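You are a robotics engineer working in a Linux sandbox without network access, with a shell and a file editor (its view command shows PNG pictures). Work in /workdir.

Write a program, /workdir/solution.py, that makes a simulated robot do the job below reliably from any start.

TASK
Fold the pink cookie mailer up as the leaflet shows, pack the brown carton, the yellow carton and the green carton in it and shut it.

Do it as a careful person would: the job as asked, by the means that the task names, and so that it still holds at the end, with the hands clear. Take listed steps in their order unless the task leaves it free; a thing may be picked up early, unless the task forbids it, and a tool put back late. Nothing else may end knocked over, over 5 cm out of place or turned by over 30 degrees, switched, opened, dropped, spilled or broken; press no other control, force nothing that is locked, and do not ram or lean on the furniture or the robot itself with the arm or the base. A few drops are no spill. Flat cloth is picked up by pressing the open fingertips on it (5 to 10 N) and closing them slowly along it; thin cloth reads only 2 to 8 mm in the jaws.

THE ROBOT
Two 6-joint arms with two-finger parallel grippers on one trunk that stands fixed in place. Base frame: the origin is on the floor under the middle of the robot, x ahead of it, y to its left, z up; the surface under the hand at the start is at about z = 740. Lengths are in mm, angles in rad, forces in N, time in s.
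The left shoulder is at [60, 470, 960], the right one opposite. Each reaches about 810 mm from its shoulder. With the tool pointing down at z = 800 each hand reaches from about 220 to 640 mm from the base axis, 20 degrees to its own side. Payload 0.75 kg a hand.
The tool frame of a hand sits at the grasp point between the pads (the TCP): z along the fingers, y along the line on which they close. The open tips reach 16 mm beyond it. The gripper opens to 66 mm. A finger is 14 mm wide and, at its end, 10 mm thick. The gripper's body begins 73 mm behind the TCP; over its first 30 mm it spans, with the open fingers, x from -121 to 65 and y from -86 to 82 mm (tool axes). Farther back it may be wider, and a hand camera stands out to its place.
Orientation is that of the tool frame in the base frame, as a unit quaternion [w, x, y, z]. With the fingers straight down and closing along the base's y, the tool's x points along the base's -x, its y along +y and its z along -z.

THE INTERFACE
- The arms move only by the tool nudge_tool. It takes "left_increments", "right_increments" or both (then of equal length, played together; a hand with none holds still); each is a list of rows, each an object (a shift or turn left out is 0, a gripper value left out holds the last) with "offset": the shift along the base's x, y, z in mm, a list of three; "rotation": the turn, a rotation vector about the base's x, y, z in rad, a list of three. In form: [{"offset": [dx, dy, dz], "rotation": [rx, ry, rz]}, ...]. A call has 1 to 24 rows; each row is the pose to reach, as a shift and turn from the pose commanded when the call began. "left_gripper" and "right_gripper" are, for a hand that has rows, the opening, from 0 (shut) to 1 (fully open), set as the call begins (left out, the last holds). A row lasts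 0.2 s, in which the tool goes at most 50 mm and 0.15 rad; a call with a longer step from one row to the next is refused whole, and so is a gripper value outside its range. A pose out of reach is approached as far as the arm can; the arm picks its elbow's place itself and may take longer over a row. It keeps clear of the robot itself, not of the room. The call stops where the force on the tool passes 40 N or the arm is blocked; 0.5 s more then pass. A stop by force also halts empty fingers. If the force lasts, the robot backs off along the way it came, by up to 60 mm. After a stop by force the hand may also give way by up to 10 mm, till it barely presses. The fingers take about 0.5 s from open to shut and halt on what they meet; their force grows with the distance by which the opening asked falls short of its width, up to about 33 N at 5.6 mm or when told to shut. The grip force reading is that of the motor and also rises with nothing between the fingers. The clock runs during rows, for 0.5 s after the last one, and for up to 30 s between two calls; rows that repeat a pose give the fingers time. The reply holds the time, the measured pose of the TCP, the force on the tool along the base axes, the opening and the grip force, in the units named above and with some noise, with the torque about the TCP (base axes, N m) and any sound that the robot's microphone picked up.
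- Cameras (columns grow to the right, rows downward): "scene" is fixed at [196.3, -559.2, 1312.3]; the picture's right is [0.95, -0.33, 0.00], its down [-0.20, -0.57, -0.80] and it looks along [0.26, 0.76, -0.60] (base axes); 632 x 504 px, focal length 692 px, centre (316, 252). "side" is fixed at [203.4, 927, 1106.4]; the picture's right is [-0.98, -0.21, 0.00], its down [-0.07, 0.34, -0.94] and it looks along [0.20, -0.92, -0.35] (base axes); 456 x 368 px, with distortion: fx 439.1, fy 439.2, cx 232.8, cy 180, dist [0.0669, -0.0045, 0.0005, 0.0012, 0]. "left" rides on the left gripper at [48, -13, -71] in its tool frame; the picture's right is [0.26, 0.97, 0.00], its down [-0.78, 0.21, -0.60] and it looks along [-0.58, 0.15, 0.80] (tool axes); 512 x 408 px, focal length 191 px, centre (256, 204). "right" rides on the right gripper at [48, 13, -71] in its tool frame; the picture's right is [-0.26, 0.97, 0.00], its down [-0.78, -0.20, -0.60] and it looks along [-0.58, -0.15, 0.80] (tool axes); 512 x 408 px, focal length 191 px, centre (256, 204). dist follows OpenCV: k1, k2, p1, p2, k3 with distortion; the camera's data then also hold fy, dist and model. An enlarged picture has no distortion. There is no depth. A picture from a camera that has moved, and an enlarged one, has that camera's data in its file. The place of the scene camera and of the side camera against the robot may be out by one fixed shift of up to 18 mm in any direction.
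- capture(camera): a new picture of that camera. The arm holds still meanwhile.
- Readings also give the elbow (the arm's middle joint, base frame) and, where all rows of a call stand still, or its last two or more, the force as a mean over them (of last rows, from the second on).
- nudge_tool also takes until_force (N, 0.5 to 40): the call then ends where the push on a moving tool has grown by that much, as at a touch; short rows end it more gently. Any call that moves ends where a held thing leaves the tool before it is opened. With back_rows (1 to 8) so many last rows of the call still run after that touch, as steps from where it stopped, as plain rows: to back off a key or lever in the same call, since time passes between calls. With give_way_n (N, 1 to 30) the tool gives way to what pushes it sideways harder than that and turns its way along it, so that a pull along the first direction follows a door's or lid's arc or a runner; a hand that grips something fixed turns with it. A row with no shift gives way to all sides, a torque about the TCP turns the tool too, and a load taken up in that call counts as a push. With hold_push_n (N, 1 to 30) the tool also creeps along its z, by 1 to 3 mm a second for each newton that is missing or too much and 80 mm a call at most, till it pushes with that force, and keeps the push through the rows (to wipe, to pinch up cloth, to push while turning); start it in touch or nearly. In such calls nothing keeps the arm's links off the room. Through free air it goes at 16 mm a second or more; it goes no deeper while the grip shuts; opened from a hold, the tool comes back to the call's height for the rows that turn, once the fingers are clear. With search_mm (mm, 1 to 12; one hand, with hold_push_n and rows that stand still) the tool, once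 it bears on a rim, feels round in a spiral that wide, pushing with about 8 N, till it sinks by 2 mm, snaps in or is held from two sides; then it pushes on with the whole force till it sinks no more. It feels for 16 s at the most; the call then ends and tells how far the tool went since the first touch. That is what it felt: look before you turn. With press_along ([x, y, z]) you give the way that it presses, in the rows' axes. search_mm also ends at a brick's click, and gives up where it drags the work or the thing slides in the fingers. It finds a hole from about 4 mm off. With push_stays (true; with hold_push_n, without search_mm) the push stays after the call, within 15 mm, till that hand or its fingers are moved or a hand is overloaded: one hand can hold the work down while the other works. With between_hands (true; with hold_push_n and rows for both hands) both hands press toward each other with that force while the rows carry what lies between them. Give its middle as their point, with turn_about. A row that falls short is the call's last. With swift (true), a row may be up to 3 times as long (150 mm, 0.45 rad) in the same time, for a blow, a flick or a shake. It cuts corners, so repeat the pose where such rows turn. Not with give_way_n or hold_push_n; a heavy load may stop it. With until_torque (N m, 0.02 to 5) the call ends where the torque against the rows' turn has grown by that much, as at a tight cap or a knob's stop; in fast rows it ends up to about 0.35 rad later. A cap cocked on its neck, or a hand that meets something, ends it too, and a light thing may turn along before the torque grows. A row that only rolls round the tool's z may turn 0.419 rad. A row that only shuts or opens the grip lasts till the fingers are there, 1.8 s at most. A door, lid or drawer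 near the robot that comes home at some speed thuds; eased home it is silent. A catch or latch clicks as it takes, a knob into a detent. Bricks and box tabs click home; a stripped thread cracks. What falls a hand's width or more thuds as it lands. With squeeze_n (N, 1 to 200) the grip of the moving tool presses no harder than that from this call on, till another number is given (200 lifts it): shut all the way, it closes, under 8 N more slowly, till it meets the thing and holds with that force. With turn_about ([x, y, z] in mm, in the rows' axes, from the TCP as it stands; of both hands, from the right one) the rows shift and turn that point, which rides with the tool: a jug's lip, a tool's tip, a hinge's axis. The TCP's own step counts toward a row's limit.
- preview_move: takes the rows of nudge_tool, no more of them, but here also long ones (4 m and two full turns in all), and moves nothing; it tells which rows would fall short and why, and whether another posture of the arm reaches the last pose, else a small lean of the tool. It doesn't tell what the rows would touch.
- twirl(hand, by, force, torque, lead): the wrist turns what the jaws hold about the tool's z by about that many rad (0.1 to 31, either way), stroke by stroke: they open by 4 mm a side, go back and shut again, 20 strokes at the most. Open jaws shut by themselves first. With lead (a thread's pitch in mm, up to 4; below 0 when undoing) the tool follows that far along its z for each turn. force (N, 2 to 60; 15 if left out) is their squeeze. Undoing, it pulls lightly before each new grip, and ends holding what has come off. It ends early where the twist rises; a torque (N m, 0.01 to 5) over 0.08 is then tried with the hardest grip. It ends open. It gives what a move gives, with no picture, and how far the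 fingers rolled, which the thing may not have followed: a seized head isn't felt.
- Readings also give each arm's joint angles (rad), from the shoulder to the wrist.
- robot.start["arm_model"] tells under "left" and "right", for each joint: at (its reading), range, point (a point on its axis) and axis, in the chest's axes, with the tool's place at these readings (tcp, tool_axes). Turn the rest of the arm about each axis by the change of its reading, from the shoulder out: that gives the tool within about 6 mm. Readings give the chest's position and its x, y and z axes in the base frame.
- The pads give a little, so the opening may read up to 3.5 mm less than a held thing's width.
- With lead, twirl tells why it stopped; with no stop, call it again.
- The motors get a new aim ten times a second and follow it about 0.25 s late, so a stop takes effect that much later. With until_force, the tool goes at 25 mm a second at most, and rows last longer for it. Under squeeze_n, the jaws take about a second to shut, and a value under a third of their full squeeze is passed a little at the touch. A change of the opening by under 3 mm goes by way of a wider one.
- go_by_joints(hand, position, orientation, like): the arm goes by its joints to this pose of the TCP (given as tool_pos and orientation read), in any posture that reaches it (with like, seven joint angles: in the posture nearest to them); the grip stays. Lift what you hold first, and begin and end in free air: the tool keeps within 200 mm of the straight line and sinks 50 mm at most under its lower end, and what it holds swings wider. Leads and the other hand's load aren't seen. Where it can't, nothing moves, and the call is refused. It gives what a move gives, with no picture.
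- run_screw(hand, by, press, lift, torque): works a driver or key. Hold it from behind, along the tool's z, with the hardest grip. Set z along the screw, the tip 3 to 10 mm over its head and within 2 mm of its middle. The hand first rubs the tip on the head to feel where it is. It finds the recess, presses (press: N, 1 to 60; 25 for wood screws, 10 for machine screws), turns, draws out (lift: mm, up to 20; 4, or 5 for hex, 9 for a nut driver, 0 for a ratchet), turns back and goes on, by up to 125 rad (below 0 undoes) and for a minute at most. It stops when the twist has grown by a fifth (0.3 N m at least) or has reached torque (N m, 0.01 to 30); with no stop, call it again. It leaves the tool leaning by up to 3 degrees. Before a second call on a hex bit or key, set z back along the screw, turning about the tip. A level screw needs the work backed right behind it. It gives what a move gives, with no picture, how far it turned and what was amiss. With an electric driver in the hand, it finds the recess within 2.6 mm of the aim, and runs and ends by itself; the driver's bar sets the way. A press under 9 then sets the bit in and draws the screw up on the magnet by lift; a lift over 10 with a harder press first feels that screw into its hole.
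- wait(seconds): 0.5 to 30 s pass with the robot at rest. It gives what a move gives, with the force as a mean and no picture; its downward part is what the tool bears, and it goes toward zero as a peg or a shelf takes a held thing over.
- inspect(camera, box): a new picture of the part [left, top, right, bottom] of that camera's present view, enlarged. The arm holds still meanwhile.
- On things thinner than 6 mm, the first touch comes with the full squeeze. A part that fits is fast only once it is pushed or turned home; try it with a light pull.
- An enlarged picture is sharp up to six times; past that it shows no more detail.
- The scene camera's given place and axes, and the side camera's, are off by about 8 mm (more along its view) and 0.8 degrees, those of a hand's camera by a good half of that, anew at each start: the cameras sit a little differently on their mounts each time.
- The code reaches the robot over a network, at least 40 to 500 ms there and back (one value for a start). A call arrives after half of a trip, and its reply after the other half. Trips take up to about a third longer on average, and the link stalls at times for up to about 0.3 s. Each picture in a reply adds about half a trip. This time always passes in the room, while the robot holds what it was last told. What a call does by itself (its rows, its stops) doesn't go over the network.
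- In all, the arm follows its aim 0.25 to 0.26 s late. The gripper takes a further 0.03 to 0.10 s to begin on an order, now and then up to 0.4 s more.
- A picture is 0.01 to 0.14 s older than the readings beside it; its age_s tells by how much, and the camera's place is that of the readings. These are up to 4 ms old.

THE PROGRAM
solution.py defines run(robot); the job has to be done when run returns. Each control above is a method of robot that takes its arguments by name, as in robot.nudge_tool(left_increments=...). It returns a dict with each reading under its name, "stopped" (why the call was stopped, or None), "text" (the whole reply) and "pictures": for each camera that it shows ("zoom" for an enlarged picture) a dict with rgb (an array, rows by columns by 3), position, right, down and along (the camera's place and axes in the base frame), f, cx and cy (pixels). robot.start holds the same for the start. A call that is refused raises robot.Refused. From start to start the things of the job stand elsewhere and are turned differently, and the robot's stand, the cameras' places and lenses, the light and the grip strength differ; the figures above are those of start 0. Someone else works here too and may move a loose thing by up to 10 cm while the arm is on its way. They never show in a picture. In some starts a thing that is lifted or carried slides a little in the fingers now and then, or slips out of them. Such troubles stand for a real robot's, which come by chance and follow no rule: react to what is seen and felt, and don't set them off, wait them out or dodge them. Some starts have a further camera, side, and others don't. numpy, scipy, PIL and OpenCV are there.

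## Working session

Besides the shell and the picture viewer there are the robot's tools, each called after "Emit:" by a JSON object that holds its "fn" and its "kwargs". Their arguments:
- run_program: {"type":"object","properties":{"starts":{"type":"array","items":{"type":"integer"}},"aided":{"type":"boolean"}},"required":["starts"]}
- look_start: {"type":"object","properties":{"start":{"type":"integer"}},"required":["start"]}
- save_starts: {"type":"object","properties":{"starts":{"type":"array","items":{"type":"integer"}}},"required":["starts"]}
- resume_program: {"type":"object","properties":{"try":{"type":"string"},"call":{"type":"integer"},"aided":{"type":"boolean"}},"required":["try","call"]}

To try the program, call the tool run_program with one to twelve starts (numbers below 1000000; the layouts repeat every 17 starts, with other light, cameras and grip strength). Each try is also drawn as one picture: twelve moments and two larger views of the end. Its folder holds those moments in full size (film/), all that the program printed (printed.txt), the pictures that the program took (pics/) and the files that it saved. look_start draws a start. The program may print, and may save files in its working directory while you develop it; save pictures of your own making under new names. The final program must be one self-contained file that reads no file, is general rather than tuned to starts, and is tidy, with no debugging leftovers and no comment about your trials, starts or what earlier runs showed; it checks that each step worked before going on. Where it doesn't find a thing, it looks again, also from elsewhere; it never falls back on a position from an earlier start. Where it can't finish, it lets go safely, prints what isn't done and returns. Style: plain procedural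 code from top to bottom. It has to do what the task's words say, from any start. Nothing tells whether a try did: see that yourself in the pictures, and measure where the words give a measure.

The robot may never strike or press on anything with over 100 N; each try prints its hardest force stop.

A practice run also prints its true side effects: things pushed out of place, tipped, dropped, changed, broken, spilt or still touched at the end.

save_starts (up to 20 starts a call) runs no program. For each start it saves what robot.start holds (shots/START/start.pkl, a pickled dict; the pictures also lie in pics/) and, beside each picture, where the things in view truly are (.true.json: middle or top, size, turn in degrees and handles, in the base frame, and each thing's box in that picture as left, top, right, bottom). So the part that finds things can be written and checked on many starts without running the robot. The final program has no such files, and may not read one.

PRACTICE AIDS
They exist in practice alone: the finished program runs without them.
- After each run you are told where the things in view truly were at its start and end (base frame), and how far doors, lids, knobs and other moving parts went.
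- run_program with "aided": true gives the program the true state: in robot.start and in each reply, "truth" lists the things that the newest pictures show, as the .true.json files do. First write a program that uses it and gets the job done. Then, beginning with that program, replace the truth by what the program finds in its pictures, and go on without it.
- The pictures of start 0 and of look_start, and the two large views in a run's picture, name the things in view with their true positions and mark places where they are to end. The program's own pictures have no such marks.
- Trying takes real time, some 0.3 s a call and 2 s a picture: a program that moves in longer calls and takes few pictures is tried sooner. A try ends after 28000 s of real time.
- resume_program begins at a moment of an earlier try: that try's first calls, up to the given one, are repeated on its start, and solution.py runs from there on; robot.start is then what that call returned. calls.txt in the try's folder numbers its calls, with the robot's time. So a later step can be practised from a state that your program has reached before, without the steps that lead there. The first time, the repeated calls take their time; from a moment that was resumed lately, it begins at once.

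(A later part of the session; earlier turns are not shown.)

```bash
cd /workdir/dev; cat ex.py st.py st2.py e.py
```

```text
def C(t,R,corner=V(0,0,14),f=NOF):
    R=g.B[1]@R; return tow(t)-R@corner,R,g.B[1]@f
def low(R):
    """the lowest corner of the shut fingertips"""
    return V(-7*np.sign(R[2,0])*(abs(R[2,0])>.03),-9.7*np.sign(R[2,1])*(abs(R[2,1])>.03),14)
def at(h,c): p,R=meas(h); return tob(p+R@c)
def hold(h,t,R,press=15):
    c=low(R); t=V(*t[:2],3.3)
    goj(h,C(t+V(0,0,40),R,c),grip=0); go(h,C(t+V(0,0,8),R,c),step=6); go(h,[C(t,R,c),C(t,R,c,V(0,0,-press))],step=3,free=False); show(h,'hold')
def see(tag='',t=(0,0,30),mm=260):
    zoom('scene',t,mm); angles(tag)
def catch(h,e,d,R,c,push=8,w=0,z=1):
    """bring corner c against the edge at e (outward normal d)"""
    Z=V(0,0,1); e=V(*e[:2],z)
    goj(h,C(e+d*10+Z*40,R,c),grip=w); go(h,C(e+d*9+Z*8,R,c),step=6); go(h,C(e+d*7+Z*3,R,c),step=2)
    go(h,[C(e+d*6,R,c,-Z*1.5),C(e,R,c,-Z*1.5),C(e-d*1.5,R,c,-Z*3-d*push)],step=2,free=False); show(h,'push')
    return at(h,c)*V(1,1,0)+Z*z
Z=V(0,0,1)
def lean(az,tilt,roll=0): return rv(V(-sin(az),cos(az),0)*math.radians(tilt))@rz(roll)@DOWN
def yaw_of(R): return math.degrees(math.atan2(R[1,0],R[0,0]))
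def mocked(): return getattr(g,'mock',0)
def refind():
    if not mocked(): see(); frame()
def drag(h,spot,x,y,yaw,press=8):
    R=lean(0,0,0); t=V(*spot,3.5); g.what='drag'
    goj(h,C(t+Z*40,R),grip=66); go(h,C(t+Z*8,R),step=6); go(h,[C(t,R),C(t,R,f=-Z*press)],step=3,free=False); show(h,'press')
    (p0,R0),a0=g.B,yaw_of(g.B[1]); p1=V(x,y,p0[2]); W=[]
    for k in np.linspace(0,1,6)[1:]: g.B=(p0+(p1-p0)*k,rz(a0+(yaw-a0)*k)); W.append(C(t,R,f=-Z*press))
    go(h,W,step=8,free=False); show(h,'dragged'); go(h,[C(t,R),C(t+Z*8,R)],step=4,free=False); go(h,C(t+Z*70,R))
def held(h,W,step=3,press=25,k=.8):
    """h follows W while the other hand holds the blank down and takes the push"""
    o=OTHER[h]; A=path(h,W,step); p,R=g.aim[o]
    return rows({h:A,o:[(p,R,-w[2]*V(k,k,0)-Z*press) for w in A]},free=False)
def ring(H,axis,e,Rf,c,ff,a0,a1):
    W=[]
    for b in np.linspace(a0,a1,max(2,int(abs(a1-a0)/5)+1))[1:]:
        Q=rv(axis*math.radians(b)); W.append(C(H+Q@((e(b) if callable(e) else e)-H),Rf(b),c(b) if callable(c) else c,Q@ff(b)))
    return W
def scoop(h,H,d,L,R,top,push=9,lift=4.5,press=22,tries=3):
    """lift the flat panel's edge at H+d*L by the friction of the pad; returns the angle reached"""
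    c=V(low(R)[0],33*np.sign(R[:,1]@d),14); e=(H+d*L)*V(1,1,0)+Z; axis=np.cross(d,Z); H=H*V(1,1,0)+Z*1.2
    for k in range(tries):
        (go if k else goj)(h,C(e+d*9+Z*35,R,c),grip=66); go(h,C(e+d*8+Z*7,R,c),step=7); go(h,C(e+d*7+Z*3,R,c),step=2); settle(h)
        go(h,[C(e+d*7,R,c),C(e+d*7,R,c,-Z*5)],step=2,free=False); a=at(h,c); print('down',a,g.B[1].T@force(h))
        held(h,[C(e,R,c,-Z*5-d*3),C(e-d*1.5,R,c,-Z*4-d*push)],3,press); a=at(h,c); print('push',a,g.B[1].T@force(h))
        if (a-e)@d<-7: held(h,[C(a+Z*20,R,c)],8,press); continue
        held(h,ring(H,axis,lambda b:e-d*1.5,lambda b:R,c,lambda b:-d*push+Z*min(lift,b*lift/12),0,top),4,press)
        r=at(h,c)-H; ang=math.degrees(math.atan2(r[2],r@d)); print('lifted',ang,math.hypot(r[2],r@d),g.B[1].T@force(h))
        if math.hypot(r[2],r@d)>L-8: return ang,c
        held(h,[C(at(h,c)+Z*10,R,c)],8,press)
    raise SystemError('no scoop')
def fine(*names): return ' '.join('%s=%.1f%s'%(short(k),g.T[k]['now'],'' if g.T[k]['n']>=g.n-1 else '?') for k in names)
def arc_state(h,c,H,d):
    r=at(h,c)-H; return math.degrees(math.atan2(r[2],r@d)),math.hypot(r[2],r@d)
def both(W,step=8,**kw): return rows({h:path(h,W[h],step) for h in H2},**kw)
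def goj2(goal,grip=None): return rows({h:jpath(h,goal[h]) for h in H2},grip)
def unhold(h,up=60):
    p,R=g.aim[h]; go(h,[(p,R),(p+Z*10,R)],step=4,free=False); go(h,(p+Z*up,R))
def drag2(x,y,yaw,press=13):
    g.what='drag'; T={h:V(25,SIDE[h]*175,3.3) for h in H2}; p0,a0=g.B[0],yaw_of(g.B[1]); p1=V(x,y,p0[2])
    R={h:lean(SIDE[h]*90,15,-SIDE[h]*90) for h in H2}; c={h:low(R[h]) for h in H2}
    def all_(dz,f=NOF): return {h:C(T[h]+Z*dz,R[h],c[h],f) for h in H2}
    goj2(all_(60),{h:0 for h in H2}); both({h:[w] for h,w in all_(8).items()},12)
    A=all_(0); B=all_(0,-Z*press); both({h:[A[h],B[h]] for h in H2},3,free=False)
    g.B=(p1,rz(yaw)); E=all_(0); d={h:(E[h][0]-A[h][0]) for h in H2}; f={h:d[h]/max(norm(d[h]),10)*.4*press-Z*press for h in H2}; W={h:[] for h in H2}
    for k in np.linspace(0,1,6):
        g.B=(p0+(p1-p0)*k,rz(a0+(yaw-a0)*k))
        for h,w in all_(0).items(): W[h].append((*w[:2],f[h]))
    both(W,9,free=False); both({h:[all_(0,-Z*press)[h],all_(0)[h],all_(10)[h]] for h in H2},5,free=False); both({h:[w] for h,w in all_(70).items()},30)
def lid_up(top=90,push=7):
    h='left'; d=V(.94,.345,0); e=V(194.8,101.7,1.); H=V(51.4,0,1.2); axis=V(0,-1,0); g.what='lid'
    Rf=lambda b:rz(21)@ry(3)@lean(90,np.interp(b,[25,60],[15,25]),-90); R=Rf(0); c=V(low(R)[0],33*np.sign(R[:,1]@d),14)
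    goj(h,C(e+d*9+Z*35,R,c),grip=66); go(h,C(e+d*8+Z*7,R,c),step=7); go(h,C(e+d*7+Z*3,R,c),step=2); settle(h)
    go(h,[C(e+d*7,R,c),C(e+d*7,R,c,-Z*5)],step=2,free=False); print('down',at(h,c),g.B[1].T@force(h))
    held(h,[C(e,R,c,-Z*6-d*3),C(e-d*1.5,R,c,-Z*6-d*push)],3,22); print('push',at(h,c),g.B[1].T@force(h))
    held(h,[C(e-d*1.5,R,c,-Z*22-d*push)],3,22); print('press',at(h,c),g.B[1].T@force(h)); see('',(120,40,60),170)
    a0=0
    for a in (3,10,18,25,45,60,75,top):
        held(h,ring(H,axis,lambda b:e-d*np.interp(b,[55,80],[1.5,12]),Rf,c,lambda b:-d*np.interp(b,[10,30,55,80],[push,4,3,0])+Z*min(2,b/3),a0,a),5,22); a0=a
        see('',(120,40,60),170); w,l,k=(g.T.get(n,{'now':0})['now'] for n in ('back wall','lid','left lid wing'))
        print(a,at(h,c),'at %.1f r %.1f'%arc_state(h,c,H,V(1,0,0)),g.B[1].T@force(h),'edge z %.1f'%(58*sin(w)+85.4*sin(w+l)+19.5*sin(k)*cos(w+l)))
        if g.T['back wall']['now']<a*.3-1 and not mocked(): return
    held(h,ring(H,axis,lambda b:e-d*12,Rf,c,lambda b:NOF,top,25),12,22); see('',(120,40,60),170)
def wall_pose(h,wall,v=-40,s=27,tilt=12):
    """h's fingertips on the front wall, s above its crease"""
    Q=ry(wall-90); return C(V(-51.4,0,1.2)+Q@V(0,v,s),Q@lean(90*SIDE[h],tilt,90*SIDE[h]))
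def tilted(f,theta,v):
    """f() with the box frame rolled about its line at v"""
    B=g.B; Q=rx(theta); g.B=(tow(V(0,v,0)-Q@V(0,v,0)),B[1]@Q); w=f(); g.B=B; return w
def pinch_front(h,wall=80):
    g.what='pinch'; v=62*SIDE[h]; p,R,_=wall_pose(h,wall,v)
    goj(h,(p-R[:,2]*70,R),grip=50); go(h,(p,R),step=12); settle(h); go(h,[(p,R)],grip=0,free=False); show(h,'pinched')
def side_wall(h):
    s=SIDE[h]; o=OTHER[h]; v=-62*s; g.what='side'; wall=73
    def T(vv,z,tilt,w=0): return C(V(12,s*vv,z),lean(90*s,tilt,-s*(180-2*tilt)),V(0,0,14))
    goj(h,T(265,90,45),grip=0)
    go(o,[tilted(lambda:wall_pose(o,80,v),s*k,-s*213) for k in (0,4,8,12)],step=10,free=False)
    go(h,[T(240,45,45),T(196,42,45)],step=15)
    rows({h:line(T(196,42,45),T(175,35,45),n=8),o:[tilted(lambda:wall_pose(o,wall+k*.6,v),s*k,-s*213) for k in np.linspace(12,0,9)[1:]]},free=False); see('down')
    for w in ((150,35,45),(130,38,45),(115,44,35),(104,48,22)): go(h,T(*w),step=8,free=False); see(str(w))
    go(o,wall_pose(o,90,v),step=6,free=False); see('upright'); save('under')
    go(h,[T(106,70,10),T(108,92,0)],step=8,free=False); see('up')
    go(h,[T(126,92,0)],grip=52,free=False); see('open'); save('open')
    for b in (20,45,70,90):
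        go(h,T(26+90-42*sin(b),60+np.interp(b,[0,90],[32,42])*cos(b),0),step=8,free=False); see('roll %d'%b,(0,60*s,40),130)
    for z in (45,30,18):
        go(h,T(74,z,0),step=8,free=False); see('down %d'%z,(0,60*s,40),130); show(h)
    save('rolled')
    for w,c in ((36,80),(22,85),(12,89),(0,90)):
        go(h,T(c,18,0),grip=w,step=3,free=False); see('shut %d'%w,(0,60*s,40),130); show(h)
    go(h,[T(90,18,0)],grip=30,free=False); go(h,T(90,90,0)); see('free',(0,60*s,40),130); save('side')
def recover():
    for h in H2: g.cmd[h]=read(h); g.aim[h]=meas(h); g.q[h]=jq(h); g.s[h]=np.zeros(6); g.bend[h]=np.zeros(6); g.f[h]=NOF
def world(R): return g.B[1].T@R
def slide(x,y,yaw,press=13):
    g.what='drag'; p0,a0=g.B[0],yaw_of(g.B[1]); p1=V(x,y,p0[2])
    def spot(h,t,k): return p0+(p1-p0)*k+rz(a0+(yaw-a0)*k)@t
    def cost(h,t): return sum(max(0,280-p[0])*3+max(0,math.hypot(p[0]-60,p[1]-470*SIDE[h])-610)*2+max(0,p[0]-450)*.3 for p in (spot(h,t,k) for k in (0,.5,1)))-abs(t[1])*.1
    T={h:min((V(u,SIDE[h]*v,3.3) for u,v in ((25,180),(25,125),(78,112),(160,105),(80,60),(150,60))),key=lambda t:cost(h,t)) for h in H2}; print(T)
    R={h:lean(90*SIDE[h],18,0) for h in H2}
    def W(k,dz,f=None): return {h:(spot(h,T[h],k)+Z*dz-R[h]@low(R[h]),R[h],NOF if f is None else f[h]) for h in H2}
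    def play(seq,step,**kw): both({h:[w[h] for w in seq] for h in H2},step,**kw)
    down={h:-Z*press for h in H2}; pull={}
    for h in H2: d=spot(h,T[h],1)-spot(h,T[h],0); pull[h]=down[h]+d/max(norm(d),10)*.4*press
    goj2(W(0,70),{h:0 for h in H2}); play([W(0,8)],12); play([W(0,0),W(0,0,down)],3,free=False)
    grab={h:meas(h)[0]-W(0,0)[h][0] for h in H2}; play([W(k,0,pull) for k in np.linspace(0,1,6)],9,free=False); E=W(1,0,pull)
    for _ in range(3):
        miss={h:(W(1,0)[h][0]+grab[h]-meas(h)[0])*V(1,1,0) for h in H2}; print('miss',miss,force('left'),force('right'))
        if max(norm(m) for m in miss.values())<3: break
        E={h:(E[h][0]+miss[h],*E[h][1:]) for h in H2}; play([E],5,free=False)
    g.B=(p1,rz(yaw)); play([W(1,0,down),W(1,0),W(1,10)],5,free=False); play([W(1,90)],30)
def wall_now(name,mock): return mock if mocked() else g.T[name]['now']
def front_up():
    h='left'; v=68; g.what='front'; R=ry(-3)@lean(90,28,-90); c=V(low(R)[0],-33,14)
    def pad(u,z,fu=0,fz=0): return C(V(u,v,z),R,c,V(fu,0,fz))
    goj(h,pad(-120,60),grip=66)
    hold('right',V(18,-20,0),world(lean(-90,33,90)),22)
    for k in range(8):
        refind(); b0=wall_now('front wall',(0,9,25,65)[min(k,3)])
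        if b0>55: break
        e=-51.4-57.4*cos(b0); gap=min(57.4*sin(b0),18); z0=57.4*sin(b0)-gap
        go(h,pad(e-8,z0+7),step=7); go(h,pad(e-7,z0+3),step=2); settle(h)
        if b0<6:
            go(h,[pad(e-7,1),pad(e-7,1,0,-5)],step=2,free=False)
            held(h,[pad(e,1,3,-6),pad(e+1,1,8,-8),pad(e+1,1,8,-20)],4,22); print('push',at(h,c),g.B[1].T@force(h))
            W=[pad(e+1,1,11,0)]+[pad(-51.4-56*cos(b),1+56*sin(b),11*cos(b)+2*sin(b),3*cos(b)-11*sin(b)) for b in (5,10,20,30,40)]; top=40
        else:
            top=115 if b0>14 else 68
            def z(b): return max(.5,57.4*sin(b)-gap) if b<=70 else np.interp(b,[70,95],[54-gap,36])
            W=[pad(e-3,z(b0))]+[pad(-51.4-(57.4*cos(b) if b<90 else z(b)/math.tan(math.radians(b))),z(b),np.interp(b,[b0,b0+8,60,90,115],[4,7,7,7,9])) for b in np.linspace(b0,top,14)]
        held(h,W,6,22); print('lifted',at(h,c),g.B[1].T@force(h),g.B[1].T@force('right')); see('',(-50,0,30),150)
        a=at(h,c); held(h,[pad(a[0]-15,min(a[2],38)),pad(-118 if top<90 else -95,min(a[2],38))],10,22)
    g.ang={'front':65}; p,R=g.aim[h]; go(h,(p+Z*50,R)); unhold('right',90); refind()
def reared(theta,pitch,v=62,s=27,push=0,turn=0):
    G=ry(pitch); Q=ry(theta)
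    return C(V(51.4,0,1.35)+Q@V(-102.8,0,0)+G@V(0,v,s),G@lean(90,25,-90),f=Q@V(push,0,turn))
def carry(h,pose,x,y,yaw):
    p0,a0=g.B[0],yaw_of(g.B[1]); W=[]
    for k in np.linspace(0,1,5)[1:]: g.B=(p0+(V(x,y,p0[2])-p0)*k,rz(a0+(yaw-a0)*k)); W.append(pose())
    go(h,W,step=12,free=False)
def back_up():
    h,o='left','right'; g.what='back'; p,R,_=reared(0,0)
    goj(h,(p+Z*45+g.B[1]@V(-9,0,0),R),grip=66); go(h,(p+g.B[1]@V(-9,0,0),R),step=10); settle(h); go(h,[(p+g.B[1]@V(-9,0,0),R)],grip=0,free=False); show(h,'pinched'); g.ang={'front':90}
    go(h,reared(0,0),free=False); carry(h,lambda:reared(0,0),298,135,-16); see('turned')
    hold(o,V(96,-72,0),ry(16)@lean(-90,20,0),20); save('held')
    pitch=lambda b:np.interp(b,[0,90,127],[0,10,27])
    b0=0
    for a in (30,60,90):
        held(h,[reared(b,pitch(b),push=np.interp(b,[0,70,90],[2,3,12]),turn=min(3.5,b/12)) for b in np.linspace(b0,a,6)[1:]],8,20,0); b0=a; see('rear %d'%a,(50,0,60),200); show(h)
    unhold(o,20); go(o,C(V(130,-200,120),lean(-90,15,0))); see('alone',(50,0,60),200); save('alone')
    for a in (110,126):
        go(h,[reared(b,pitch(b),push=np.interp(b,[90,126],[12,6]),turn=4) for b in np.linspace(b0,a,5)[1:]],step=8,free=False); b0=a; see('rear %d'%a,(50,0,60),200); show(h)
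    call('wait',seconds=30); see('waited',(50,0,60),200)
    for a in (80,40,0):
        go(h,[reared(b,pitch(b),push=np.interp(b,[60,90,110,126],[0,6,8,6])) for b in np.linspace(b0,a,7)[1:]],step=12,free=False); b0=a; see('down %d'%a,(50,0,60),200)
    g.ang={'front':90,'back':78}; carry(h,lambda:reared(0,0),350,100,0); save('moved')
    go(h,[reared(0,k)[:2]+(-Z*4,) for k in (10,20,28)],step=8,free=False); see('front over'); call('wait',seconds=30)
    go(h,[reared(0,k) for k in (15,0,-10)],step=8,free=False); go(h,[reared(0,-10)],grip=50,free=False); p,R=g.aim[h]; go(h,(p-R[:,2]*70,R)); refind()
def ori(h,fw,out,roll): return ry(fw)@lean(90*SIDE[h],out,roll*SIDE[h])
def table_at(x,xs,rows_): return [np.interp(x,xs,c) for c in zip(*rows_)]
def unpinch(h,back=0):
    if back: go(h,[reared(0,0)],step=8,free=False)
    go(h,[g.aim[h]],grip=50,free=False); p,R=g.aim[h]; go(h,(p-R[:,2]*60,R))
def need(ok,why):
    if not ok and not mocked(): raise SystemError(why)
def gripped(h): return 1.2<g.r[h+'_grip_width']<4.5
def front_up2():
    h,o='right','left'; v=-55; g.what='front'; R=rz(8)@ori(h,-4,33,-90); c=V(low(R)[0],33*np.sign(-R[0,1]),14)
    def pad(u,z,fu=0,fz=0): return C(V(u,v,z),R,c,V(fu,0,fz))
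    goj(h,pad(-120,70),grip=66)
    hold(o,V(33,12,0),ori(o,20,24,90),16)
    for k in range(7):
        refind(); b0=wall_now('front wall',(0,65)[min(k,1)])
        if b0>52: break
        e=-51.4-57.4*cos(b0); gap=min(57.4*sin(b0),14); z0=57.4*sin(b0)-gap
        go(h,pad(e-7,z0+7),step=7); go(h,pad(e-6,z0+3),step=2); settle(h)
        if b0<5:
            go(h,[pad(e-6,1),pad(e-6,1,0,-5)],step=2,free=False)
            held(h,[pad(e,1,3,-6),pad(e+1,1,8,-8),pad(e+1,1,8,-20)],4,16)
        else: held(h,[pad(e-3,z0+2),pad(e+1,z0+2,7,-2)],4,16)
        gap=max(gap-2,0)
        def edge(b): return pad(-51.4-56.4*cos(b),57.4*sin(b)-gap,np.interp(b,[0,30,65],[9,7,4]),np.interp(b,[0,20,65],[1,2,-2]))
        held(h,[edge(b) for b in np.linspace(b0,65,14)],6,16); print('lifted',at(h,c))
        held(h,[pad(-66,46-gap/2,4,-3),pad(-55,38,6,-2),pad(-37,35,8,-3)],6,16); see('',(-50,0,30),150)
        g.ang={'front':65}; held(h,[pad(-60,38),pad(-100,38),pad(-116,36)],12,16)
    need(b0>52,'front wall'); g.ang={'front':90}
    g.grip=27; p,R,_=reared(0,0); held(h,[(p+g.B[1]@V(-15,0,0),R),(p+g.B[1]@V(28,0,0),R)],8,16); go(h,(p,R,-Z*2),step=9,grip=0,free=False); show(h,'pinched')
    need(gripped(h),'pinch'); unhold(o,80); goj(o,(V(350,330,900),ori(o,0,0,0))); seat(h); refind()
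def seat(h):
    p,R=g.aim[h]; go(h,[(p,R,-Z*6)],free=False); g.grip=tob(tip(h))[2]-1.35; print('grip',g.grip)
def reared(theta,pitch,v=-62,push=0,turn=0):
    G=ry(pitch); Q=ry(theta)
    return C(V(51.4,0,1.35)+Q@V(-102.8,0,0)+G@V(0,v,g.grip),G@ori('right',0,22,-90),f=Q@V(push,0,turn))
def back_up2(top=132):
    h,o='right','left'; g.what='back'
    go(h,reared(0,0),free=False); carry(h,lambda:reared(0,0),320,70,0); go(h,reared(0,14),free=False); carry(h,lambda:reared(0,14),286,30,-14); see('turned')
    hold(o,V(96,72,0),ori(o,14,25,0),18)
    pitch=lambda b:np.interp(b,[0,90,135],[14,15,38])
    held(h,[reared(b,pitch(b),push=np.interp(b,[0,70,90],[2,3,12]),turn=min(3.5,b/12)) for b in np.linspace(0,90,16)[1:]],8,18,0); see('rear 90',(50,0,60),200); show(h)
    unhold(o,20); go(o,C(V(130,220,120),ori(o,0,15,0)))
    go(h,[reared(b,pitch(b),push=np.interp(b,[90,132],[12,7]),turn=4.5) for b in np.linspace(90,top,8)[1:]],step=8,free=False); show(h)
    call('wait',seconds=30); see('waited',(50,0,60),200)
    go(h,[reared(b,pitch(b),push=np.interp(b,[60,90,110,132],[0,6,8,7])) for b in np.linspace(top,50,12)[1:]],step=12,free=False)
    carry(h,lambda:reared(45,10),340,25,-7); go(h,[reared(b,b/5) for b in (35,20,10,0)],step=12,free=False)
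    g.ang={'front':90,'back':68}; carry(h,lambda:reared(0,0),375,20,0)
    go(h,[reared(0,k)[:2]+(-Z*4,) for k in (10,20,28)],step=8,free=False); see('front over'); go(h,[reared(0,15)],step=8,free=False)
def front_over(h,top=158,b0=55):
    """the other hand holds the side panel"""
    s=SIDE[h]; g.what='over'; c=V(0,0,14); Rf=lambda b:ori(h,np.interp(b,[70,top],[0,-8]),10,-165)
    def pad(b,r,f=0): return C(V(-51.4-r*cos(b)-8*sin(b)**2,s*30,1.3+r*sin(b)-2*cos(b)),Rf(b),c,V(sin(b),0,cos(b))*f)
    goj(h,C(V(-115,s*30,85),Rf(0),c),grip=0); go(h,C(V(-113,s*30,22),Rf(0),c),step=12)
    g.ang_path=lambda k:{'front':50+(top-50)*k}
    held(h,[pad(b,np.interp(b,[40,70,110,top],[45,36,42,46]),max(0,b-60)/90*7) for b in np.linspace(35,top,16)],8,18); see('over',(-30,0,30),160); show(h); call('wait',seconds=30)
    g.ang_path=lambda k:{'front':top+(88-top)*k}
    held(h,[pad(b,48,max(0,b-85)/65*7) for b in np.linspace(top,70,6)],12,18); p,R=g.aim[h]; go(h,(p+Z*60,R)); see('front',(-30,0,30),160)
def ear(h,k,wall=88,over=145,wait=5):
    """k=-1 front, +1 back"""
    s=SIDE[h]; g.what='ear'; name=('fear' if k<0 else 'bear')+h[0].upper(); c=V(0,0,14); W=[]
    for b in np.linspace(-35,over,13):
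        w=wall if k<0 else wall+np.interp(b,[0,40,90,145],[0,6,0,-12]); up=V(k*cos(w),0,sin(w)); n=V(-k*sin(w),0,cos(w))
        e=V(0,s,0)*cos(b)+n*sin(b); m=n*cos(b)-V(0,s,0)*sin(b)
        R=ori(h,0,20,-165) if k<0 else ori(h,np.interp(b,[0,60],[10,-5]),50,-70)
        W.append(C(V(k*51.4,s*90,1.3)+up*(20 if k<0 else np.interp(b,[0,50],[30,17]))+e*np.interp(b,[25,60],[35,31])-m*11,R,c,m*np.clip(b/50,0,3)))
    p,R,_=W[0]; goj(h,(p+g.B[1]@V(0,s*60,70),R),grip=0); go(h,[(p+g.B[1]@V(0,s*40,12),R),W[0]],step=15)
    g.ang_path=lambda t:{name:max(0,-35+(over+35)*t)}
    go(h,W,step=9,free=False); see('ear in',(0,60*s,30),150); show(h); call('wait',seconds=wait)
    g.ang[name]=75; p,R,_=W[6]
    go(h,[w[:2] for w in W[-2:5:-2]]+[(p+g.B[1]@V(0,s*45,25),R),(p+g.B[1]@V(0,s*70,70),R)],step=14,free=False); see('ear out',(0,60*s,30),150)
def pinch_front2(h):
    g.what='pinch'; s=SIDE[h]; p,R,_=C(V(-53,s*55,28),ori(h,0,20,90)); goj(h,(p-R[:,2]*60,R),grip=50); go(h,(p,R),step=12); settle(h); go(h,[(p,R,-Z*2)],grip=0,free=False); show(h,'pinched'); need(gripped(h),'pinch')
def away(h): p,R=g.aim[h]; go(h,(p+g.B[1]@V(0,SIDE[h]*90,40),R))
def main(robot):
    load(robot,'/workdir/runs/072_start12/state_slid.pkl'); g.leaf=583
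    front_up2(); save('front'); g.leaf=560
    back_up2(); unpinch('right',1); g.ang['front']=60; refind(); save('back')
    hold('left',V(0,125,0),ori('left',0,12,-160),18); front_over('right'); unhold('left',70); refind(); save('over')
    pinch_front2('right'); ear('left',1,68); ear('left',-1); unpinch('right'); away('right'); refind(); save('ears1')
    pinch_front2('left'); ear('right',1,68); ear('right',-1); unpinch('left'); away('left'); refind(); save('ears2')
```

```bash
cd /workdir/dev; cat model.py coll.py mock.py vis1.py cal2.py mk.sh sh.sh; cat opt.py o2.py
```

```text
import cv2
T_CARD=2.7
def mirror(pts): return pts+[(u,-v) for u,v in pts[::-1]]
def build_panels():
    """name -> (parent, point on the crease, crease axis, outline) in the flat blank's frame"""
    ear=[(54.3,90),(54.3,133.3),(58.2,137.2),(90.9,137.2),(105.3,111.7),(106.8,90)]
    P={'base':(None,None,None,mirror([(-51.4,93.2),(51.4,93.2)])),
       'front':('base',(-51.4,0),(0,1),mirror([(-51.4,90),(-108.8,90),(-108.8,10.5),(-101,7.5),(-98,0)])),
       'back':('base',(51.4,0),(0,-1),mirror([(51.4,90),(109.4,90)])),
       'lid':('back',(109.4,0),(0,-1),mirror([(109.4,82.6),(201.3,82.6),(201.4,84),(208.8,84)])),
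       'tuck':('lid',(208.8,0),(0,-1),mirror([(208.8,78.4),(237,78.4),(244.8,77.2),(253.8,71.2),(257.7,65.2),(259.6,56.8)]))}
    for n,s in (('L',1),('R',-1)):
        f=lambda pts,k=1:[(k*u,s*v) for u,v in pts]
        P['fear'+n]=('front',(0,s*90),(s,0),f(ear,-1))
        P['bear'+n]=('back',(0,s*90),(s,0),f(ear))
        P['wing'+n]=('lid',(0,s*82.2),(s,0),f([(111.6,82.6),(113.7,93.7),(119.7,104.2),(130.2,114.7),(141.6,123.7),(153.3,131.2),(183.9,131.2),(201.3,84),(201.3,82.6)]))
        P['outer'+n]=('base',(0,s*93.2),(s,0),f([(-51.4,93.2),(-52.5,99.7),(-52.5,151.6),(52.5,151.6),(52.5,99.7),(51.4,93.2)]))
        P['top'+n]=('outer'+n,(0,s*151.4),(s,0),f([(-48.3,151.6),(-48,158.3),(48,158.3),(48.3,151.6)]))
        P['inner'+n]=('top'+n,(0,s*158.3),(s,0),f([(-48,158.3),(-45,213.3),(-9,213.3),(-7.5,216.3),(7.5,216.3),(9,213.3),(45,213.3),(48,158.3)]))
    return P
PANELS=build_panels()
def panel_frames(ang):
    F={'base':(np.eye(3),np.zeros(3))}
    for n,(par,pt,ax,_) in PANELS.items():
        if par:
            R0,t0=F[par]; o=V(*pt,T_CARD/2); Q=rv(V(*ax,0)*math.radians(ang.get(n,0)))
            F[n]=(R0@Q,t0+R0@(o-Q@o))
    return F
def rim_points(step=5):
    """points on the cut edges of the flat blank: (panel, point, outward normal)"""
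    out=[]; polys={n:np.array(p[3],np.float32) for n,p in PANELS.items()}
    for n,poly in polys.items():
        for a,b in zip(poly,np.roll(poly,-1,0)):
            L=np.linalg.norm(b-a)
            if L<5: continue
            nr=V(b[1]-a[1],a[0]-b[0])/L
            if cv2.pointPolygonTest(poly,tuple(map(float,(a+b)/2+nr*.3)),False)>0: nr=-nr
            k=max(1,int(L/step))
            for i in range(k):
                p=a+(b-a)*(i+.5)/k
                if all(cv2.pointPolygonTest(o,tuple(map(float,p+nr*1.)),False)<0 for o in polys.values()):
                    slit=any(cv2.pointPolygonTest(o,tuple(map(float,p+nr*5.)),False)>0 for o in polys.values())
                    out.append((n,V(*p,T_CARD),V(*nr,0),slit))
    return out
RIM=rim_points()
def magenta(rgb):
    f=rgb.astype(np.float32); return f[...,0]+f[...,2]-2*f[...,1]
def sample(im,q): return cv2.remap(im,(q[...,0]-.5).astype(np.float32),(q[...,1]-.5).astype(np.float32),cv2.INTER_LINEAR,borderMode=cv2.BORDER_REPLICATE)
def hand_boxes(h,w):
    B=[]
    for s in (1,-1):
        for z0,z1,x0,x1,t in ((0,14,-9,8,9.7),(-15,0,-15,11,13),(-32,-15,-22,15,19),(-57,-32,-30,27,27),(-73,-57,-22,20,27)):
            B.append(('tip' if z1==14 else 'finger',(x0,min(s*w/2,s*(w/2+t)),z0),(x1,max(s*w/2,s*(w/2+t)),z1)))
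    y=-13*SIDE[h]
    return B+[('rail',(-24,-82,-97),(20,82,-73)),('plate',(-42,-82,-101),(32,82,-95)),('cam',(20,y-13,-93),(65,y+13,-68)),('d405',(-121,-23,-138),(-68,23,-93)),('mount',(-70,-20,-136),(-40,20,-112)),('body',(-44,-24,-132),(16,24,-86)),('wrist',(-32,-32,-235),(32,32,-130))]
def box_points(lo,hi,step=9):
    ax=[np.linspace(a,b,max(2,math.ceil((b-a)/step)+1)) for a,b in zip(lo,hi)]; X=np.stack(np.meshgrid(*ax),-1).reshape(-1,3)
    return X[((X==lo)|(X==hi)).sum(1)>=2]
_HP={}
def hand_points(h,w):
    k=(h,round(w))
    if k not in _HP:
        B=hand_boxes(h,w); X=[box_points(np.array(b[1],float),np.array(b[2],float)) for b in B]; _HP[k]=(np.vstack(X),np.concatenate([[b[0]]*len(x) for b,x in zip(B,X)]))
    return _HP[k]
def to_boxes(X,B):
    lo=np.array([b[1] for b in B]); hi=np.array([b[2] for b in B]); d=np.maximum(lo-X[:,None],X[:,None]-hi)
    return np.linalg.norm(np.maximum(d,0),axis=2)+np.minimum(d.max(2),0)
_PP={}
for n_,p_ in PANELS.items():
    poly_=np.array(p_[3],np.float32); lo_,hi_=poly_.min(0),poly_.max(0)
    pts_=[(u,v) for u in np.arange(lo_[0]+3,hi_[0],6) for v in np.arange(lo_[1]+3,hi_[1],6) if cv2.pointPolygonTest(poly_,(float(u),float(v)),False)>0]
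    pts_+=[tuple(x) for a,b in zip(poly_,np.roll(poly_,-1,0)) for x in np.linspace(a,b,max(2,int(norm(a-b)/4)))]
    _PP[n_]=np.c_[np.array(pts_),np.full(len(pts_),1.2)]
def clearance(pose,w,ang,only=None):
    """pose: hand -> (p,R). Returns {pair: distance}"""
    out={}; F=panel_frames(ang); W={}
    for h in pose:
        X,N=hand_points(h,w[h]); W[h]=X@pose[h][1].T+pose[h][0]
    for h in pose:
        if only and h not in only: continue
        X,N=hand_points(h,w[h]); p,R=pose[h]; B=hand_boxes(h,w[h]); o=OTHER[h]; m=N!='tip'
        i=W[h][m][:,2].argmin()
        if N[m][i]!='finger' or W[h][m][i,2]<741: out[h[0]+':'+N[m][i]+'-table']=W[h][m][i,2]-742.5
        d=to_boxes(W[h],[('',(-200,-560,775),(187,560,848))])[:,0]; out[h[0]+':'+N[d.argmin()]+'-stand']=d.min()
        d=(getattr(g,'leaf',600)+(W[h][:,2]-740)*.25-W[h][:,0]); out[h[0]+':'+N[d.argmin()]+'-leaflet']=d.min()
        if o in pose:
            for a,b in ((h,o),(o,h)):
                Bb=hand_boxes(b,w[b]); d=to_boxes((W[a]-pose[b][0])@pose[b][1],Bb); i,j=np.unravel_index(d.argmin(),d.shape); nm={a:hand_points(a,w[a])[1][i],b:Bb[j][0]}
                k='l:%s-r:%s'%(nm['left'],nm['right']); out[k]=min(out.get(k,99),d.min())
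        for n,X in _PP.items():
            d=to_boxes((tow(X@F[n][0].T+F[n][1])-p)@R,B).min(0)-1.2
            for j in np.where(d<6)[0]:
                if abs(F[n][0][2,2])>.999 and F[n][1][2]<1 and B[j][0] in('tip','finger'): continue
                k=h[0]+':'+B[j][0]+'-'+n; out[k]=min(out.get(k,99),d[j])
    return out
def vet(ps):
    n=max(len(v) for v in ps.values()); worst={}; ang=getattr(g,'ang',{}); A=getattr(g,'ang_path',None); g.ang_path=None
    for i in sorted(set(np.linspace(0,n-1,min(n,14)).round().astype(int))):
        pose={h:(ps[h][min(i,len(ps[h])-1)][:2] if h in ps else g.aim[h]) for h in H2}
        for k,d in clearance(pose,g.w,ang|(A((i+1)/n) if A else {}),ps).items():
            if d<(12 if '-r:' in k or 'stand' in k or 'leaflet' in k else 6 if 'table' in k else 3) and d<worst.get(k,(99,))[0]: worst[k]=(d,i)
    if A: g.ang=ang|A(1)
    if worst: print('   VET',g.n,getattr(g,'what',''),' '.join('%s %.0f@%d/%d'%(k,d,i,n) for k,(d,i) in worst.items()))
    for h,v in ps.items():
        q=g.q[h]; rg=g.range[h]
        for i,w in enumerate(v):
            q2=tik(h,w[0],w[1],q)
            if norm(tfk(h,q2)[0]-w[0])>.5 or (q2<rg[:,0]+.05).any() or (q2>rg[:,1]-.05).any() or q2[2]<.2 or np.abs(q2-q).max()>.35 or q2[4]<.4: print('   REACH',g.n,getattr(g,'what',''),h,i,n,np.round(q2,2).tolist()); break
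            q=q2
_rows=rows
def rows(ps,grip=None,**kw):
    if grip: g.w.update(grip)
    if getattr(g,'mock',0): vet(ps)
    return _rows(ps,grip,**kw)
"""Runs solution.py on an ideal kinematic robot: only for vetting paths."""
import sys,pickle,numpy as np
ns={}; exec(compile(open('/workdir/solution.py').read(),'solution.py','exec'),ns); g=ns['g']; g.mock=1
from scipy.spatial.transform import Rotation as Rot
class R:
    Refused=Exception
    def __init__(s): s.start=pickle.load(open('/workdir/shots/12/start.pkl','rb')); s.t=0
    def reply(s):
        r=dict(s.start); r['text']=''; r['t']=s.t
        for h in ns['H2']:
            q=ns['tik'](h,*g.aim[h],g.q[h]); p,M=ns['fk'](h,q); x,y,z,w=Rot.from_matrix(M).as_quat()
            r[h+'_tool_pos']=p; r[h+'_orientation']=[w,x,y,z]; r[h+'_joint angles']=np.insert(q,2,0); r[h+'_grip_width']=g.w[h]
        return r
    def nudge_tool(s,**k): s.t+=.9+.2*len(k.get('left_increments') or k['right_increments']); return s.reply()
    def inspect(s,**k): s.t+=.4; return s.reply()
    capture=wait=go_by_joints=inspect
import os; os.chdir('/tmp'); r=R()
ld=ns['load']
def load(robot,path): ld(robot,path); g.mock=1; ns['upd'](robot.reply())
ns['load']=load; ns['show']=ns['angles']=lambda *a,**k:None
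ns['main'](r); print('mock time %.0f s, calls %d'%(r.t,g.n))
from scipy.optimize import least_squares
def cam_axes(c): return np.array([c['right'],c['down'],c['along']])
def pinkness(rgb):
    f=cv2.GaussianBlur(rgb.astype(np.float32),(0,0),.7); return (f[...,0]+f[...,2]-2*f[...,1])/(f.sum(2)+150)
def edge_hits(img,q,n,span,half=1.5):
    """strongest fall of img along n near each q: offset, strength, value before"""
    k=int(round(half*4)); s=np.arange(-span-half,span+half+.01,.25)
    m=sample(img,q[:,None]+n[:,None]*s[None,:,None]); d=m[:,:-2*k]-m[:,2*k:]
    j=d.argmax(1); i=np.arange(len(j))
    w=np.clip(d-.7*d[i,j][:,None],0,None)*(abs(np.arange(d.shape[1])-j[:,None])<8)
    return (w*s[k:-k]).sum(1)/(w.sum(1)+1e-9),d[i,j],m[i,j]
def in_view(c,X,q,m=3):
    H,W=c['rgb'].shape[:2]
    return ((X-c['position'])@c['along']>20)&(q[...,0]>m)&(q[...,0]<W-m)&(q[...,1]>m)&(q[...,1]<H-m)
def image_normals(c,X,T,N):
    q=proj(c,X); t=proj(c,X+T*.5)-q; n=np.stack([t[:,1],-t[:,0]],1)
    n*=np.sign((n*(proj(c,X+N*.5)-q)).sum(1))[:,None]
    return q,n/(np.linalg.norm(n,axis=1)[:,None]+1e-9)
def finger_offset(c,p,R,w):
    """where the fingertips truly are in the camera's view: shift in tool axes"""
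    Y=-cv2.GaussianBlur(c['rgb'].astype(np.float32).mean(2),(0,0),.7); X=[];T=[];N=[]
    for s in (1,-1):
        a=V(4.9,s*(w/2+1.2),15); b=V(4.9,s*w/2,15); d=V(-4.9,s*w/2,15)
        for P0,P1 in ((a+V(*FS[:2],-1)*[1,s,1]*11,a),(b,d),(d,d+V(*FS[2:],-1)*[1,s,1]*16)):
            t=(P1-P0)/np.linalg.norm(P1-P0)
            for k in np.linspace(.08,.92,10): X.append(P0+(P1-P0)*k); T.append(t); N.append(X[-1]-V(0,s*(w/2+3.5),6))
    X,T,N=(np.array(v)@R.T for v in (X,T,N)); X+=p; z=c['f']/190
    def score(o):
        q,n=image_normals(c,X+R@o,T,N); return np.minimum(sample(Y,(q-2.2*z*n)[None])-sample(Y,(q+2.2*z*n)[None]),40).mean()
    side=R.T@np.array([c['right'],c['down'],c['along']]).T
    o=max((side@V(a,b,d) for a in np.arange(-10,10.1,1.25) for b in np.arange(-10,10.1,1.25) for d in (-6,0,6)),key=score)
    for span in (3,1.5,1):
        q,n=image_normals(c,X+R@o,T,N); off,st,_=edge_hits(Y,q,n,span*z); ok=(st>12)&in_view(c,X,q); tgt=q+n*off[:,None]
        r=least_squares(lambda x:((proj(c,X+R@x)-tgt)*n).sum(1)[ok]/z,o,loss='cauchy',f_scale=.3); o=r.x
    return o,(abs(r.fun)<.5).sum()/len(X),np.median(abs(r.fun))
FS=[.204,.452,-.398,.105]
PT=np.array([r[1] for r in RIM if not r[3]]); NR=np.array([r[2] for r in RIM if not r[3]]); TG=np.cross(NR,[0,0,1])
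def fit_flat(c,R,t,coarse=9):
    M=pinkness(c['rgb']); Y=c['rgb'].astype(np.float32).mean(2); C=c['position']
    dark=Y<.45*np.median(Y[M>.06]) if (M>.06).any() else Y<60
    dark=cv2.dilate(cv2.morphologyEx(dark.astype(np.uint8),cv2.MORPH_OPEN,np.ones((9,9))),np.ones((5,5))).astype(np.float32)
    starts=[(R,t)]
    if coarse:
        S=cv2.GaussianBlur(np.where(dark>0,0,np.where((M>.035),1.,-1.)).astype(np.float32),(0,0),2)
        Xi=(PT-NR*6)[::2]@R.T+t; Xo=(PT+NR*8)[::2]@R.T+t; ks=np.arange(-coarse,coarse+.1,1.5); A=cam_axes(c); piv=C+60*c['along']
        W=np.radians([(a,b,d) for a in ks for b in ks for d in ks[::2]])@A; Q=Rot.from_rotvec(W).as_matrix()
        def val(X):
            X=np.einsum('kij,nj->kni',Q,X-C)+C; q=proj(c,X); return sample(S,q)*in_view(c,X,q)
        a,b=val(Xi),val(Xo); sc=(np.minimum(a,-b)).sum(1); starts=[]
        for k in np.argsort(-sc)[:3]: starts.append((Q[k]@R,Q[k]@(t-C)+C))
    best=None
    for R,t in starts:
        for sp in (10,7,5,3,2,1.5):
            X=PT@R.T+t; q,n=image_normals(c,X,TG@R.T,NR@R.T); off,st,before=edge_hits(M,q,n,sp); tgt=q+n*off[:,None]
            ok=in_view(c,X,q)&(st>.025)&(before>.04)&(sample(dark,tgt[None])[0]<.5)
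            if ok.sum()<20: break
            cen=X[ok].mean(0); Xk=X[ok]-cen
            r=least_squares(lambda x:np.r_[((proj(c,Xk@rv(x[3:]/200).T+cen+x[:3])-tgt[ok])*n[ok]).sum(1),x*.02],np.zeros(6),loss='cauchy',f_scale=max(.4,sp/5))
            Qk=rv(r.x[3:]/200); R=Qk@R; t=Qk@(t-cen)+cen+r.x[:3]
        else:
            good=(abs(r.fun[:-6])<.6).sum()
            if best is None or good>best[2]:
                J=r.jac[:-6]; best=(R,t,good,ok.sum(),J,cen)
    return best
def finger_marks(w):
    X=[];T=[];N=[]
    for s in (1,-1):
        a=V(4.9,s*(w/2+1.2),15); b=V(4.9,s*w/2,15); d=V(-4.9,s*w/2,15)
        for P0,P1 in ((a+V(*FS[:2],-1)*[1,s,1]*11,a),(b,d),(d,d+V(*FS[2:],-1)*[1,s,1]*16)):
            t=(P1-P0)/np.linalg.norm(P1-P0)
            for k in np.linspace(.08,.92,10): X.append(P0+(P1-P0)*k); T.append(t); N.append(X[-1]-V(0,s*(w/2+3.5),6))
    return np.array(X),np.array(T),np.array(N)
def blank_hits(c,R,t,span):
    M=pinkness(c['rgb']); Y=c['rgb'].astype(np.float32).mean(2)
    dark=Y<.45*np.median(Y[M>.06]) if (M>.06).any() else Y<60
    dark=cv2.dilate(cv2.morphologyEx(dark.astype(np.uint8),cv2.MORPH_OPEN,np.ones((9,9))),np.ones((5,5))).astype(np.float32)
    X=PT@R.T+t; q,n=image_normals(c,X,TG@R.T,NR@R.T); off,st,before=edge_hits(M,q,n,span); tgt=q+n*off[:,None]
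    ok=in_view(c,X,q)&(st>.025)&(before>.04)&(sample(dark,tgt[None])[0]<.5)
    return PT[ok],n[ok],tgt[ok]
def finger_hits(c,p,R,w):
    o=finger_offset(c,p,R,w)[0]; X,T,N=finger_marks(w); z=c['f']/190
    Y=-cv2.GaussianBlur(c['rgb'].astype(np.float32).mean(2),(0,0),.7)
    W=(X+o)@R.T+p; q,n=image_normals(c,W,T@R.T,N@R.T); off,st,_=edge_hits(Y,q,n,z); ok=(st>12)&in_view(c,W,q)
    return X[ok],n[ok]/z,(q+n*off[:,None])[ok]
SIG=np.r_[.015,.015,.015,.05,.05,.08,5,5,5,.01,.01,.01,1,1,1.5]
def bundle(views):
    t0,R0=g.B
    def res(x):
        out=[x[:15]/SIG*.7,x[15:30]/SIG*.7,x[30:]/V(50,50,2,20)*.7]; Rb=rz(x[33])@R0; tb=t0+x[30:33]
        for v in views:
            k=x[:15] if v['h']=='left' else x[15:30]; c=hand_cam(v['h'],v['q'],v['c'],k); X,n,tgt=v['hits']
            t,R=tfk(v['h'],v['q'],k) if v['fing'] else (tb,Rb)
            out.append(((proj(c,X@R.T+t)-tgt)*n).sum(1)*(1 if v['fing'] else .5))
        return np.concatenate(out)
    r=least_squares(res,np.r_[g.k['left'],g.k['right'],0,0,0,0],loss='soft_l1',f_scale=.5,x_scale=np.r_[SIG,SIG,10,10,2,1],max_nfev=25); x=r.x
    g.k={'left':x[:15],'right':x[15:30]}; g.B=(t0+x[30:33],rz(x[33])@R0)
    for h in H2: g.aim[h]=meas(h)
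    print('bundle',np.median(abs(r.fun))*2,x[30:]); [print('  ',k[:6]*1000,k[6:9],k[9:12]*1000,k[12:]) for k in g.k.values()]
def snap(h,box=None):
    r=cap(h) if box is None else call('inspect',camera=h,box=box)
    return hand_cam(h,jq(h),list(r['pictures'].values())[0],g.k[h])
def feasible(h,p,R,q=None,m=.12):
    q=tik(h,p,R,g.q[h] if q is None else q); rg=g.range[h]
    return norm(tfk(h,q)[0]-p)<.2 and (q>rg[:,0]+m).all() and (q<rg[:,1]-m).all() and q[2]>.3
def park(h): return V(330,SIDE[h]*380,1010),DOWN
def calibrate():
    rng=np.random.default_rng(1); views=[]
    for h in H2:
        s=SIDE[h]; go(OTHER[h],park(OTHER[h])); go(h,(V(330,s*100+30,960),DOWN))
        for tilt,lean,roll in [(0,0,0),(40,10,40),(15,-30,85),(-20,10,60),(10,-40,0),(45,-15,-40),(15,15,-85),(-15,-25,-50)]:
            for tries in range(2000):
                j=rng.normal(size=3)*tries/30
                R=rx(-s*(tilt+j[0]))@ry(lean+j[1])@rz(s*roll+j[2])@DOWN
                p=g.B[0]+V(rng.uniform(-80,100),s*rng.uniform(-80,220),rng.uniform(100,140))
                pts=[p+R@V(x,y,z) for x,y,z in [(-125,0,-110),(-125,0,-150),(65,0,-70),(0,90,-73),(0,-90,-73),(0,0,-220),(0,33,15),(0,-33,15)]]
                if any(a[2]<800 or (a[0]<230 and a[2]<890) or a[0]>590 for a in pts): continue
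                c=p+R@g.mount[h][0]; d=R@V(-.3,s*.08,.95); hit=tob(c+d*(740-c[2])/d[2])
                if -50<hit[0]<150 and abs(hit[1])<130 and solve(h,p,R) is not None and solve(h,p,R)[4]>.3: break
            goj(h,(p,R)); c=snap(h); q=jq(h); b=fit_flat(c,g.B[1],g.B[0])
            if b: views.append(dict(h=h,q=q,c=c,fing=0,hits=blank_hits(c,b[0],b[1],1.5)))
            if tilt in (0,10): views.append(dict(h=h,q=q,c=c,fing=1,hits=finger_hits(c,*meas(h),g.r[h+'_grip_width'])))
        c=snap(h,[170,120,345,260]); views.append(dict(h=h,q=jq(h),c=c,fing=1,hits=finger_hits(c,*meas(h),g.r[h+'_grip_width'])))
        goj(h,(V(330,s*100+30,960),DOWN))
    bundle(views)
def overlay(c,name,ang={},hands=()):
    im=cv2.resize(c['rgb'],None,fx=2,fy=2,interpolation=cv2.INTER_CUBIC)[...,::-1].copy(); F=panel_frames(ang)
    def poly(X,col):
        X=np.concatenate([np.linspace(a,b,max(2,int(norm(a-b)/3))) for a,b in zip(X,np.roll(X,-1,0))]); ok=(X-c['position'])@c['along']>10
        for q in proj(c,X[ok])*2: cv2.circle(im,(int(np.clip(q[0],-9,9999)),int(np.clip(q[1],-9,9999))),1,col,-1)
    for n,p in PANELS.items(): poly(tow(np.array([V(*a,T_CARD) for a in p[3]])@F[n][0].T+F[n][1]),(0,255,0))
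    for h in hands:
        p,R=meas(h); w=g.r[h+'_grip_width']/2
        for s in (1,-1): poly(np.array([V(7,s*w,13.8),V(-7,s*w,13.8),V(-7,s*(w+9.7),13.8),V(7,s*(w+9.7),13.8)])@R.T+p,(0,255,255))
    cv2.imwrite('ov_%s.png'%name,im)
#!/bin/bash
cd /workdir/dev; cat "$@" > /workdir/solution.py; python3 chk.py
#!/bin/bash
# sheet of the pictures of the newest (or given) run: sh.sh cols width [run] [pattern]
cd /workdir; d=${3:-$(ls -d runs/*/ | tail -1)}; python3 dev/sheet.py v/a.png ${1:-4} ${2:-400} $(ls $d/pics/*${4:-}*.png | grep -v '/000_' | tail -${5:-24})
"""offline: best hand orientations along a fingertip path"""
import pickle,numpy as np,itertools,sys
exec(compile(open('/workdir/solution.py').read(),'solution.py','exec'))
class Rb: start=pickle.load(open('/workdir/shots/12/start.pkl','rb'))
init(Rb); g.B=(V(375,20,740),rz(0)); g.leaf=570
def ori(h,fw,out,roll): return ry(fw)@lean(90*SIDE[h],out,roll*SIDE[h])
def cloud(ang,skip=()):
    F=panel_frames(ang); X=[];N=[]
    for n,P in _PP.items():
        if n in skip or (abs(F[n][0][2,2])>.999 and F[n][1][2]<1): continue
        X.append((P@F[n][0].T+F[n][1])[::2]); N+=[n]*len(X[-1])
    return (np.vstack(X),np.array(N)) if X else (np.zeros((0,3)),np.array([]))
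def clear(h,p,R,w,cl,tgt=(),other=None):
    """p,R in the box frame"""
    B=hand_boxes(h,w); lo=np.array([b[1] for b in B],np.float32); hi=np.array([b[2] for b in B],np.float32); X,N=cl; res={}
    if len(X):
        Y=((X-p)@R).astype(np.float32); m=(abs(Y[:,0]+28)<110)&(abs(Y[:,1])<100)&(Y[:,2]<30)
        if m.any():
            Y=Y[m]; d=np.maximum(np.maximum(lo-Y[:,None],Y[:,None]-hi).max(2),-30)-1.2; n=N[m]
            t=np.isin(n,tgt); near=np.array([b[2][2]>-40 and b[0] in('tip','finger') for b in B]); d[np.ix_(t,near)]+=14
            i,j=np.unravel_index(d.argmin(),d.shape); res[B[j][0]+'-'+n[i]]=d[i,j]
    K=np.array([[(lo,hi)[a][:,0],(lo,hi)[b][:,1],(lo,hi)[c][:,2]] for a in(0,1) for b in(0,1) for c in(0,1)]).transpose(0,2,1); big=np.array([b[0] not in('tip','finger') for b in B])
    Kb=K[:,big].reshape(-1,3)@R.T+p; W=tow(Kb); res['table']=Kb[:,2].min()-8; res['stand']=np.maximum(W[:,0]-187,W[:,2]-840).min()-6; res['leaf']=(g.leaf+(W[:,2]-740)*.25-W[:,0]).min()-6
    if other is not None:
        Y=((other-p)@R).astype(np.float32); m=(abs(Y[:,0]+28)<130)&(abs(Y[:,1])<120)
        if m.any(): res['hand']=np.maximum(lo-Y[m][:,None],Y[m][:,None]-hi).max(2).min()-8
    k=min(res,key=res.get); return res[k],k
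def other_cloud(h,p,R,w): return hand_points(h,w)[0][::3]@R.T+p
def plan(h,steps,FW=range(-30,31,10),OUT=range(0,46,9),ROLL=range(-210,121,30),want=8,smooth=2.,q5=.42):
    """steps: (tip, corner, w, ang, targets, other)"""
    O=list(itertools.product(FW,OUT,ROLL)); RS=[ori(h,*o) for o in O]; cost=None; back=[]; info=[]; Qp=None
    for t,c,w,ang,tgt,oth in steps:
        cl=cloud(ang); row=[]; inf=[]; Q=[]
        for o,R in zip(O,RS):
            p=np.array(t)-R@c; d,k=clear(h,p,R,w,cl,tgt,oth); e=max(0,want-d)**1.5+.002*(abs(o[0])+abs(o[1])); q=None
            if e<40:
                q=solve(h,tow(p),g.B[1]@R)
                if q is None or q[4]<q5 or q[2]<.45 or abs(q[5])>2.85: e+=100; k='REACH'
            q=np.zeros(6) if q is None else q
            row.append(e); inf.append((d,k,q[3],q[4],q[5])); Q.append(q)
        row=np.array(row); info.append(inf); Q=np.array(Q)
        if cost is None: cost=row
        else: T=np.abs(Qp[:,None,3:]-Q[None,:,3:]).sum(2); M=cost[:,None]+smooth*(T*.3+T**2*.5); back.append(M.argmin(0)); cost=M.min(0)+row
        Qp=Q
    i=cost.argmin(); seq=[i]
    for b in back[::-1]: seq.append(b[seq[-1]])
    for k,i in enumerate(seq[::-1]): print(k,np.round(steps[k][0]),O[i],'%.0f %s q %.1f %.1f %.1f'%info[k][i])
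def fixed(h,steps,O):
    cls=[cloud(s[3]) for s in steps]; out=[]
    for o in O:
        R=ori(h,*o); res=[]; Q=[]
        for (t,c,w,ang,tgt,oth),cl in zip(steps,cls):
            p=np.array(t)-R@c; res.append(clear(h,p,R,w,cl,tgt,oth)); Q.append(solve(h,tow(p),g.B[1]@R))
        if all(q is not None for q in Q): Q=np.array(Q); out.append((min(res),o,Q[:,4].min(),Q[0,3],abs(Q[:,5]).max()))
    for r in sorted(out,reverse=True)[:14]: print('%.0f %s'%r[0],r[1],'q5 %.2f q4 %.1f q6 %.1f'%r[2:])
exec(open('opt.py').read())
g.B=(V(311,170,740),rz(23)); c=V(0,0,14); R=rz(8)@ori('right',-4,33,-90); cc=V(low(R)[0],33*np.sign(-R[0,1]),14)
S=[(V(33,12,3),c,0,{'front':b},(),other_cloud('right',V(u,-55,z)-R@cc,R,66)) for b,u,z in ((0,-110,1),(60,-80,40),(115,-30,36))]
fixed('left',S,itertools.product((0,10,20),(10,17,24,30),(0,45,90,-45)))
```

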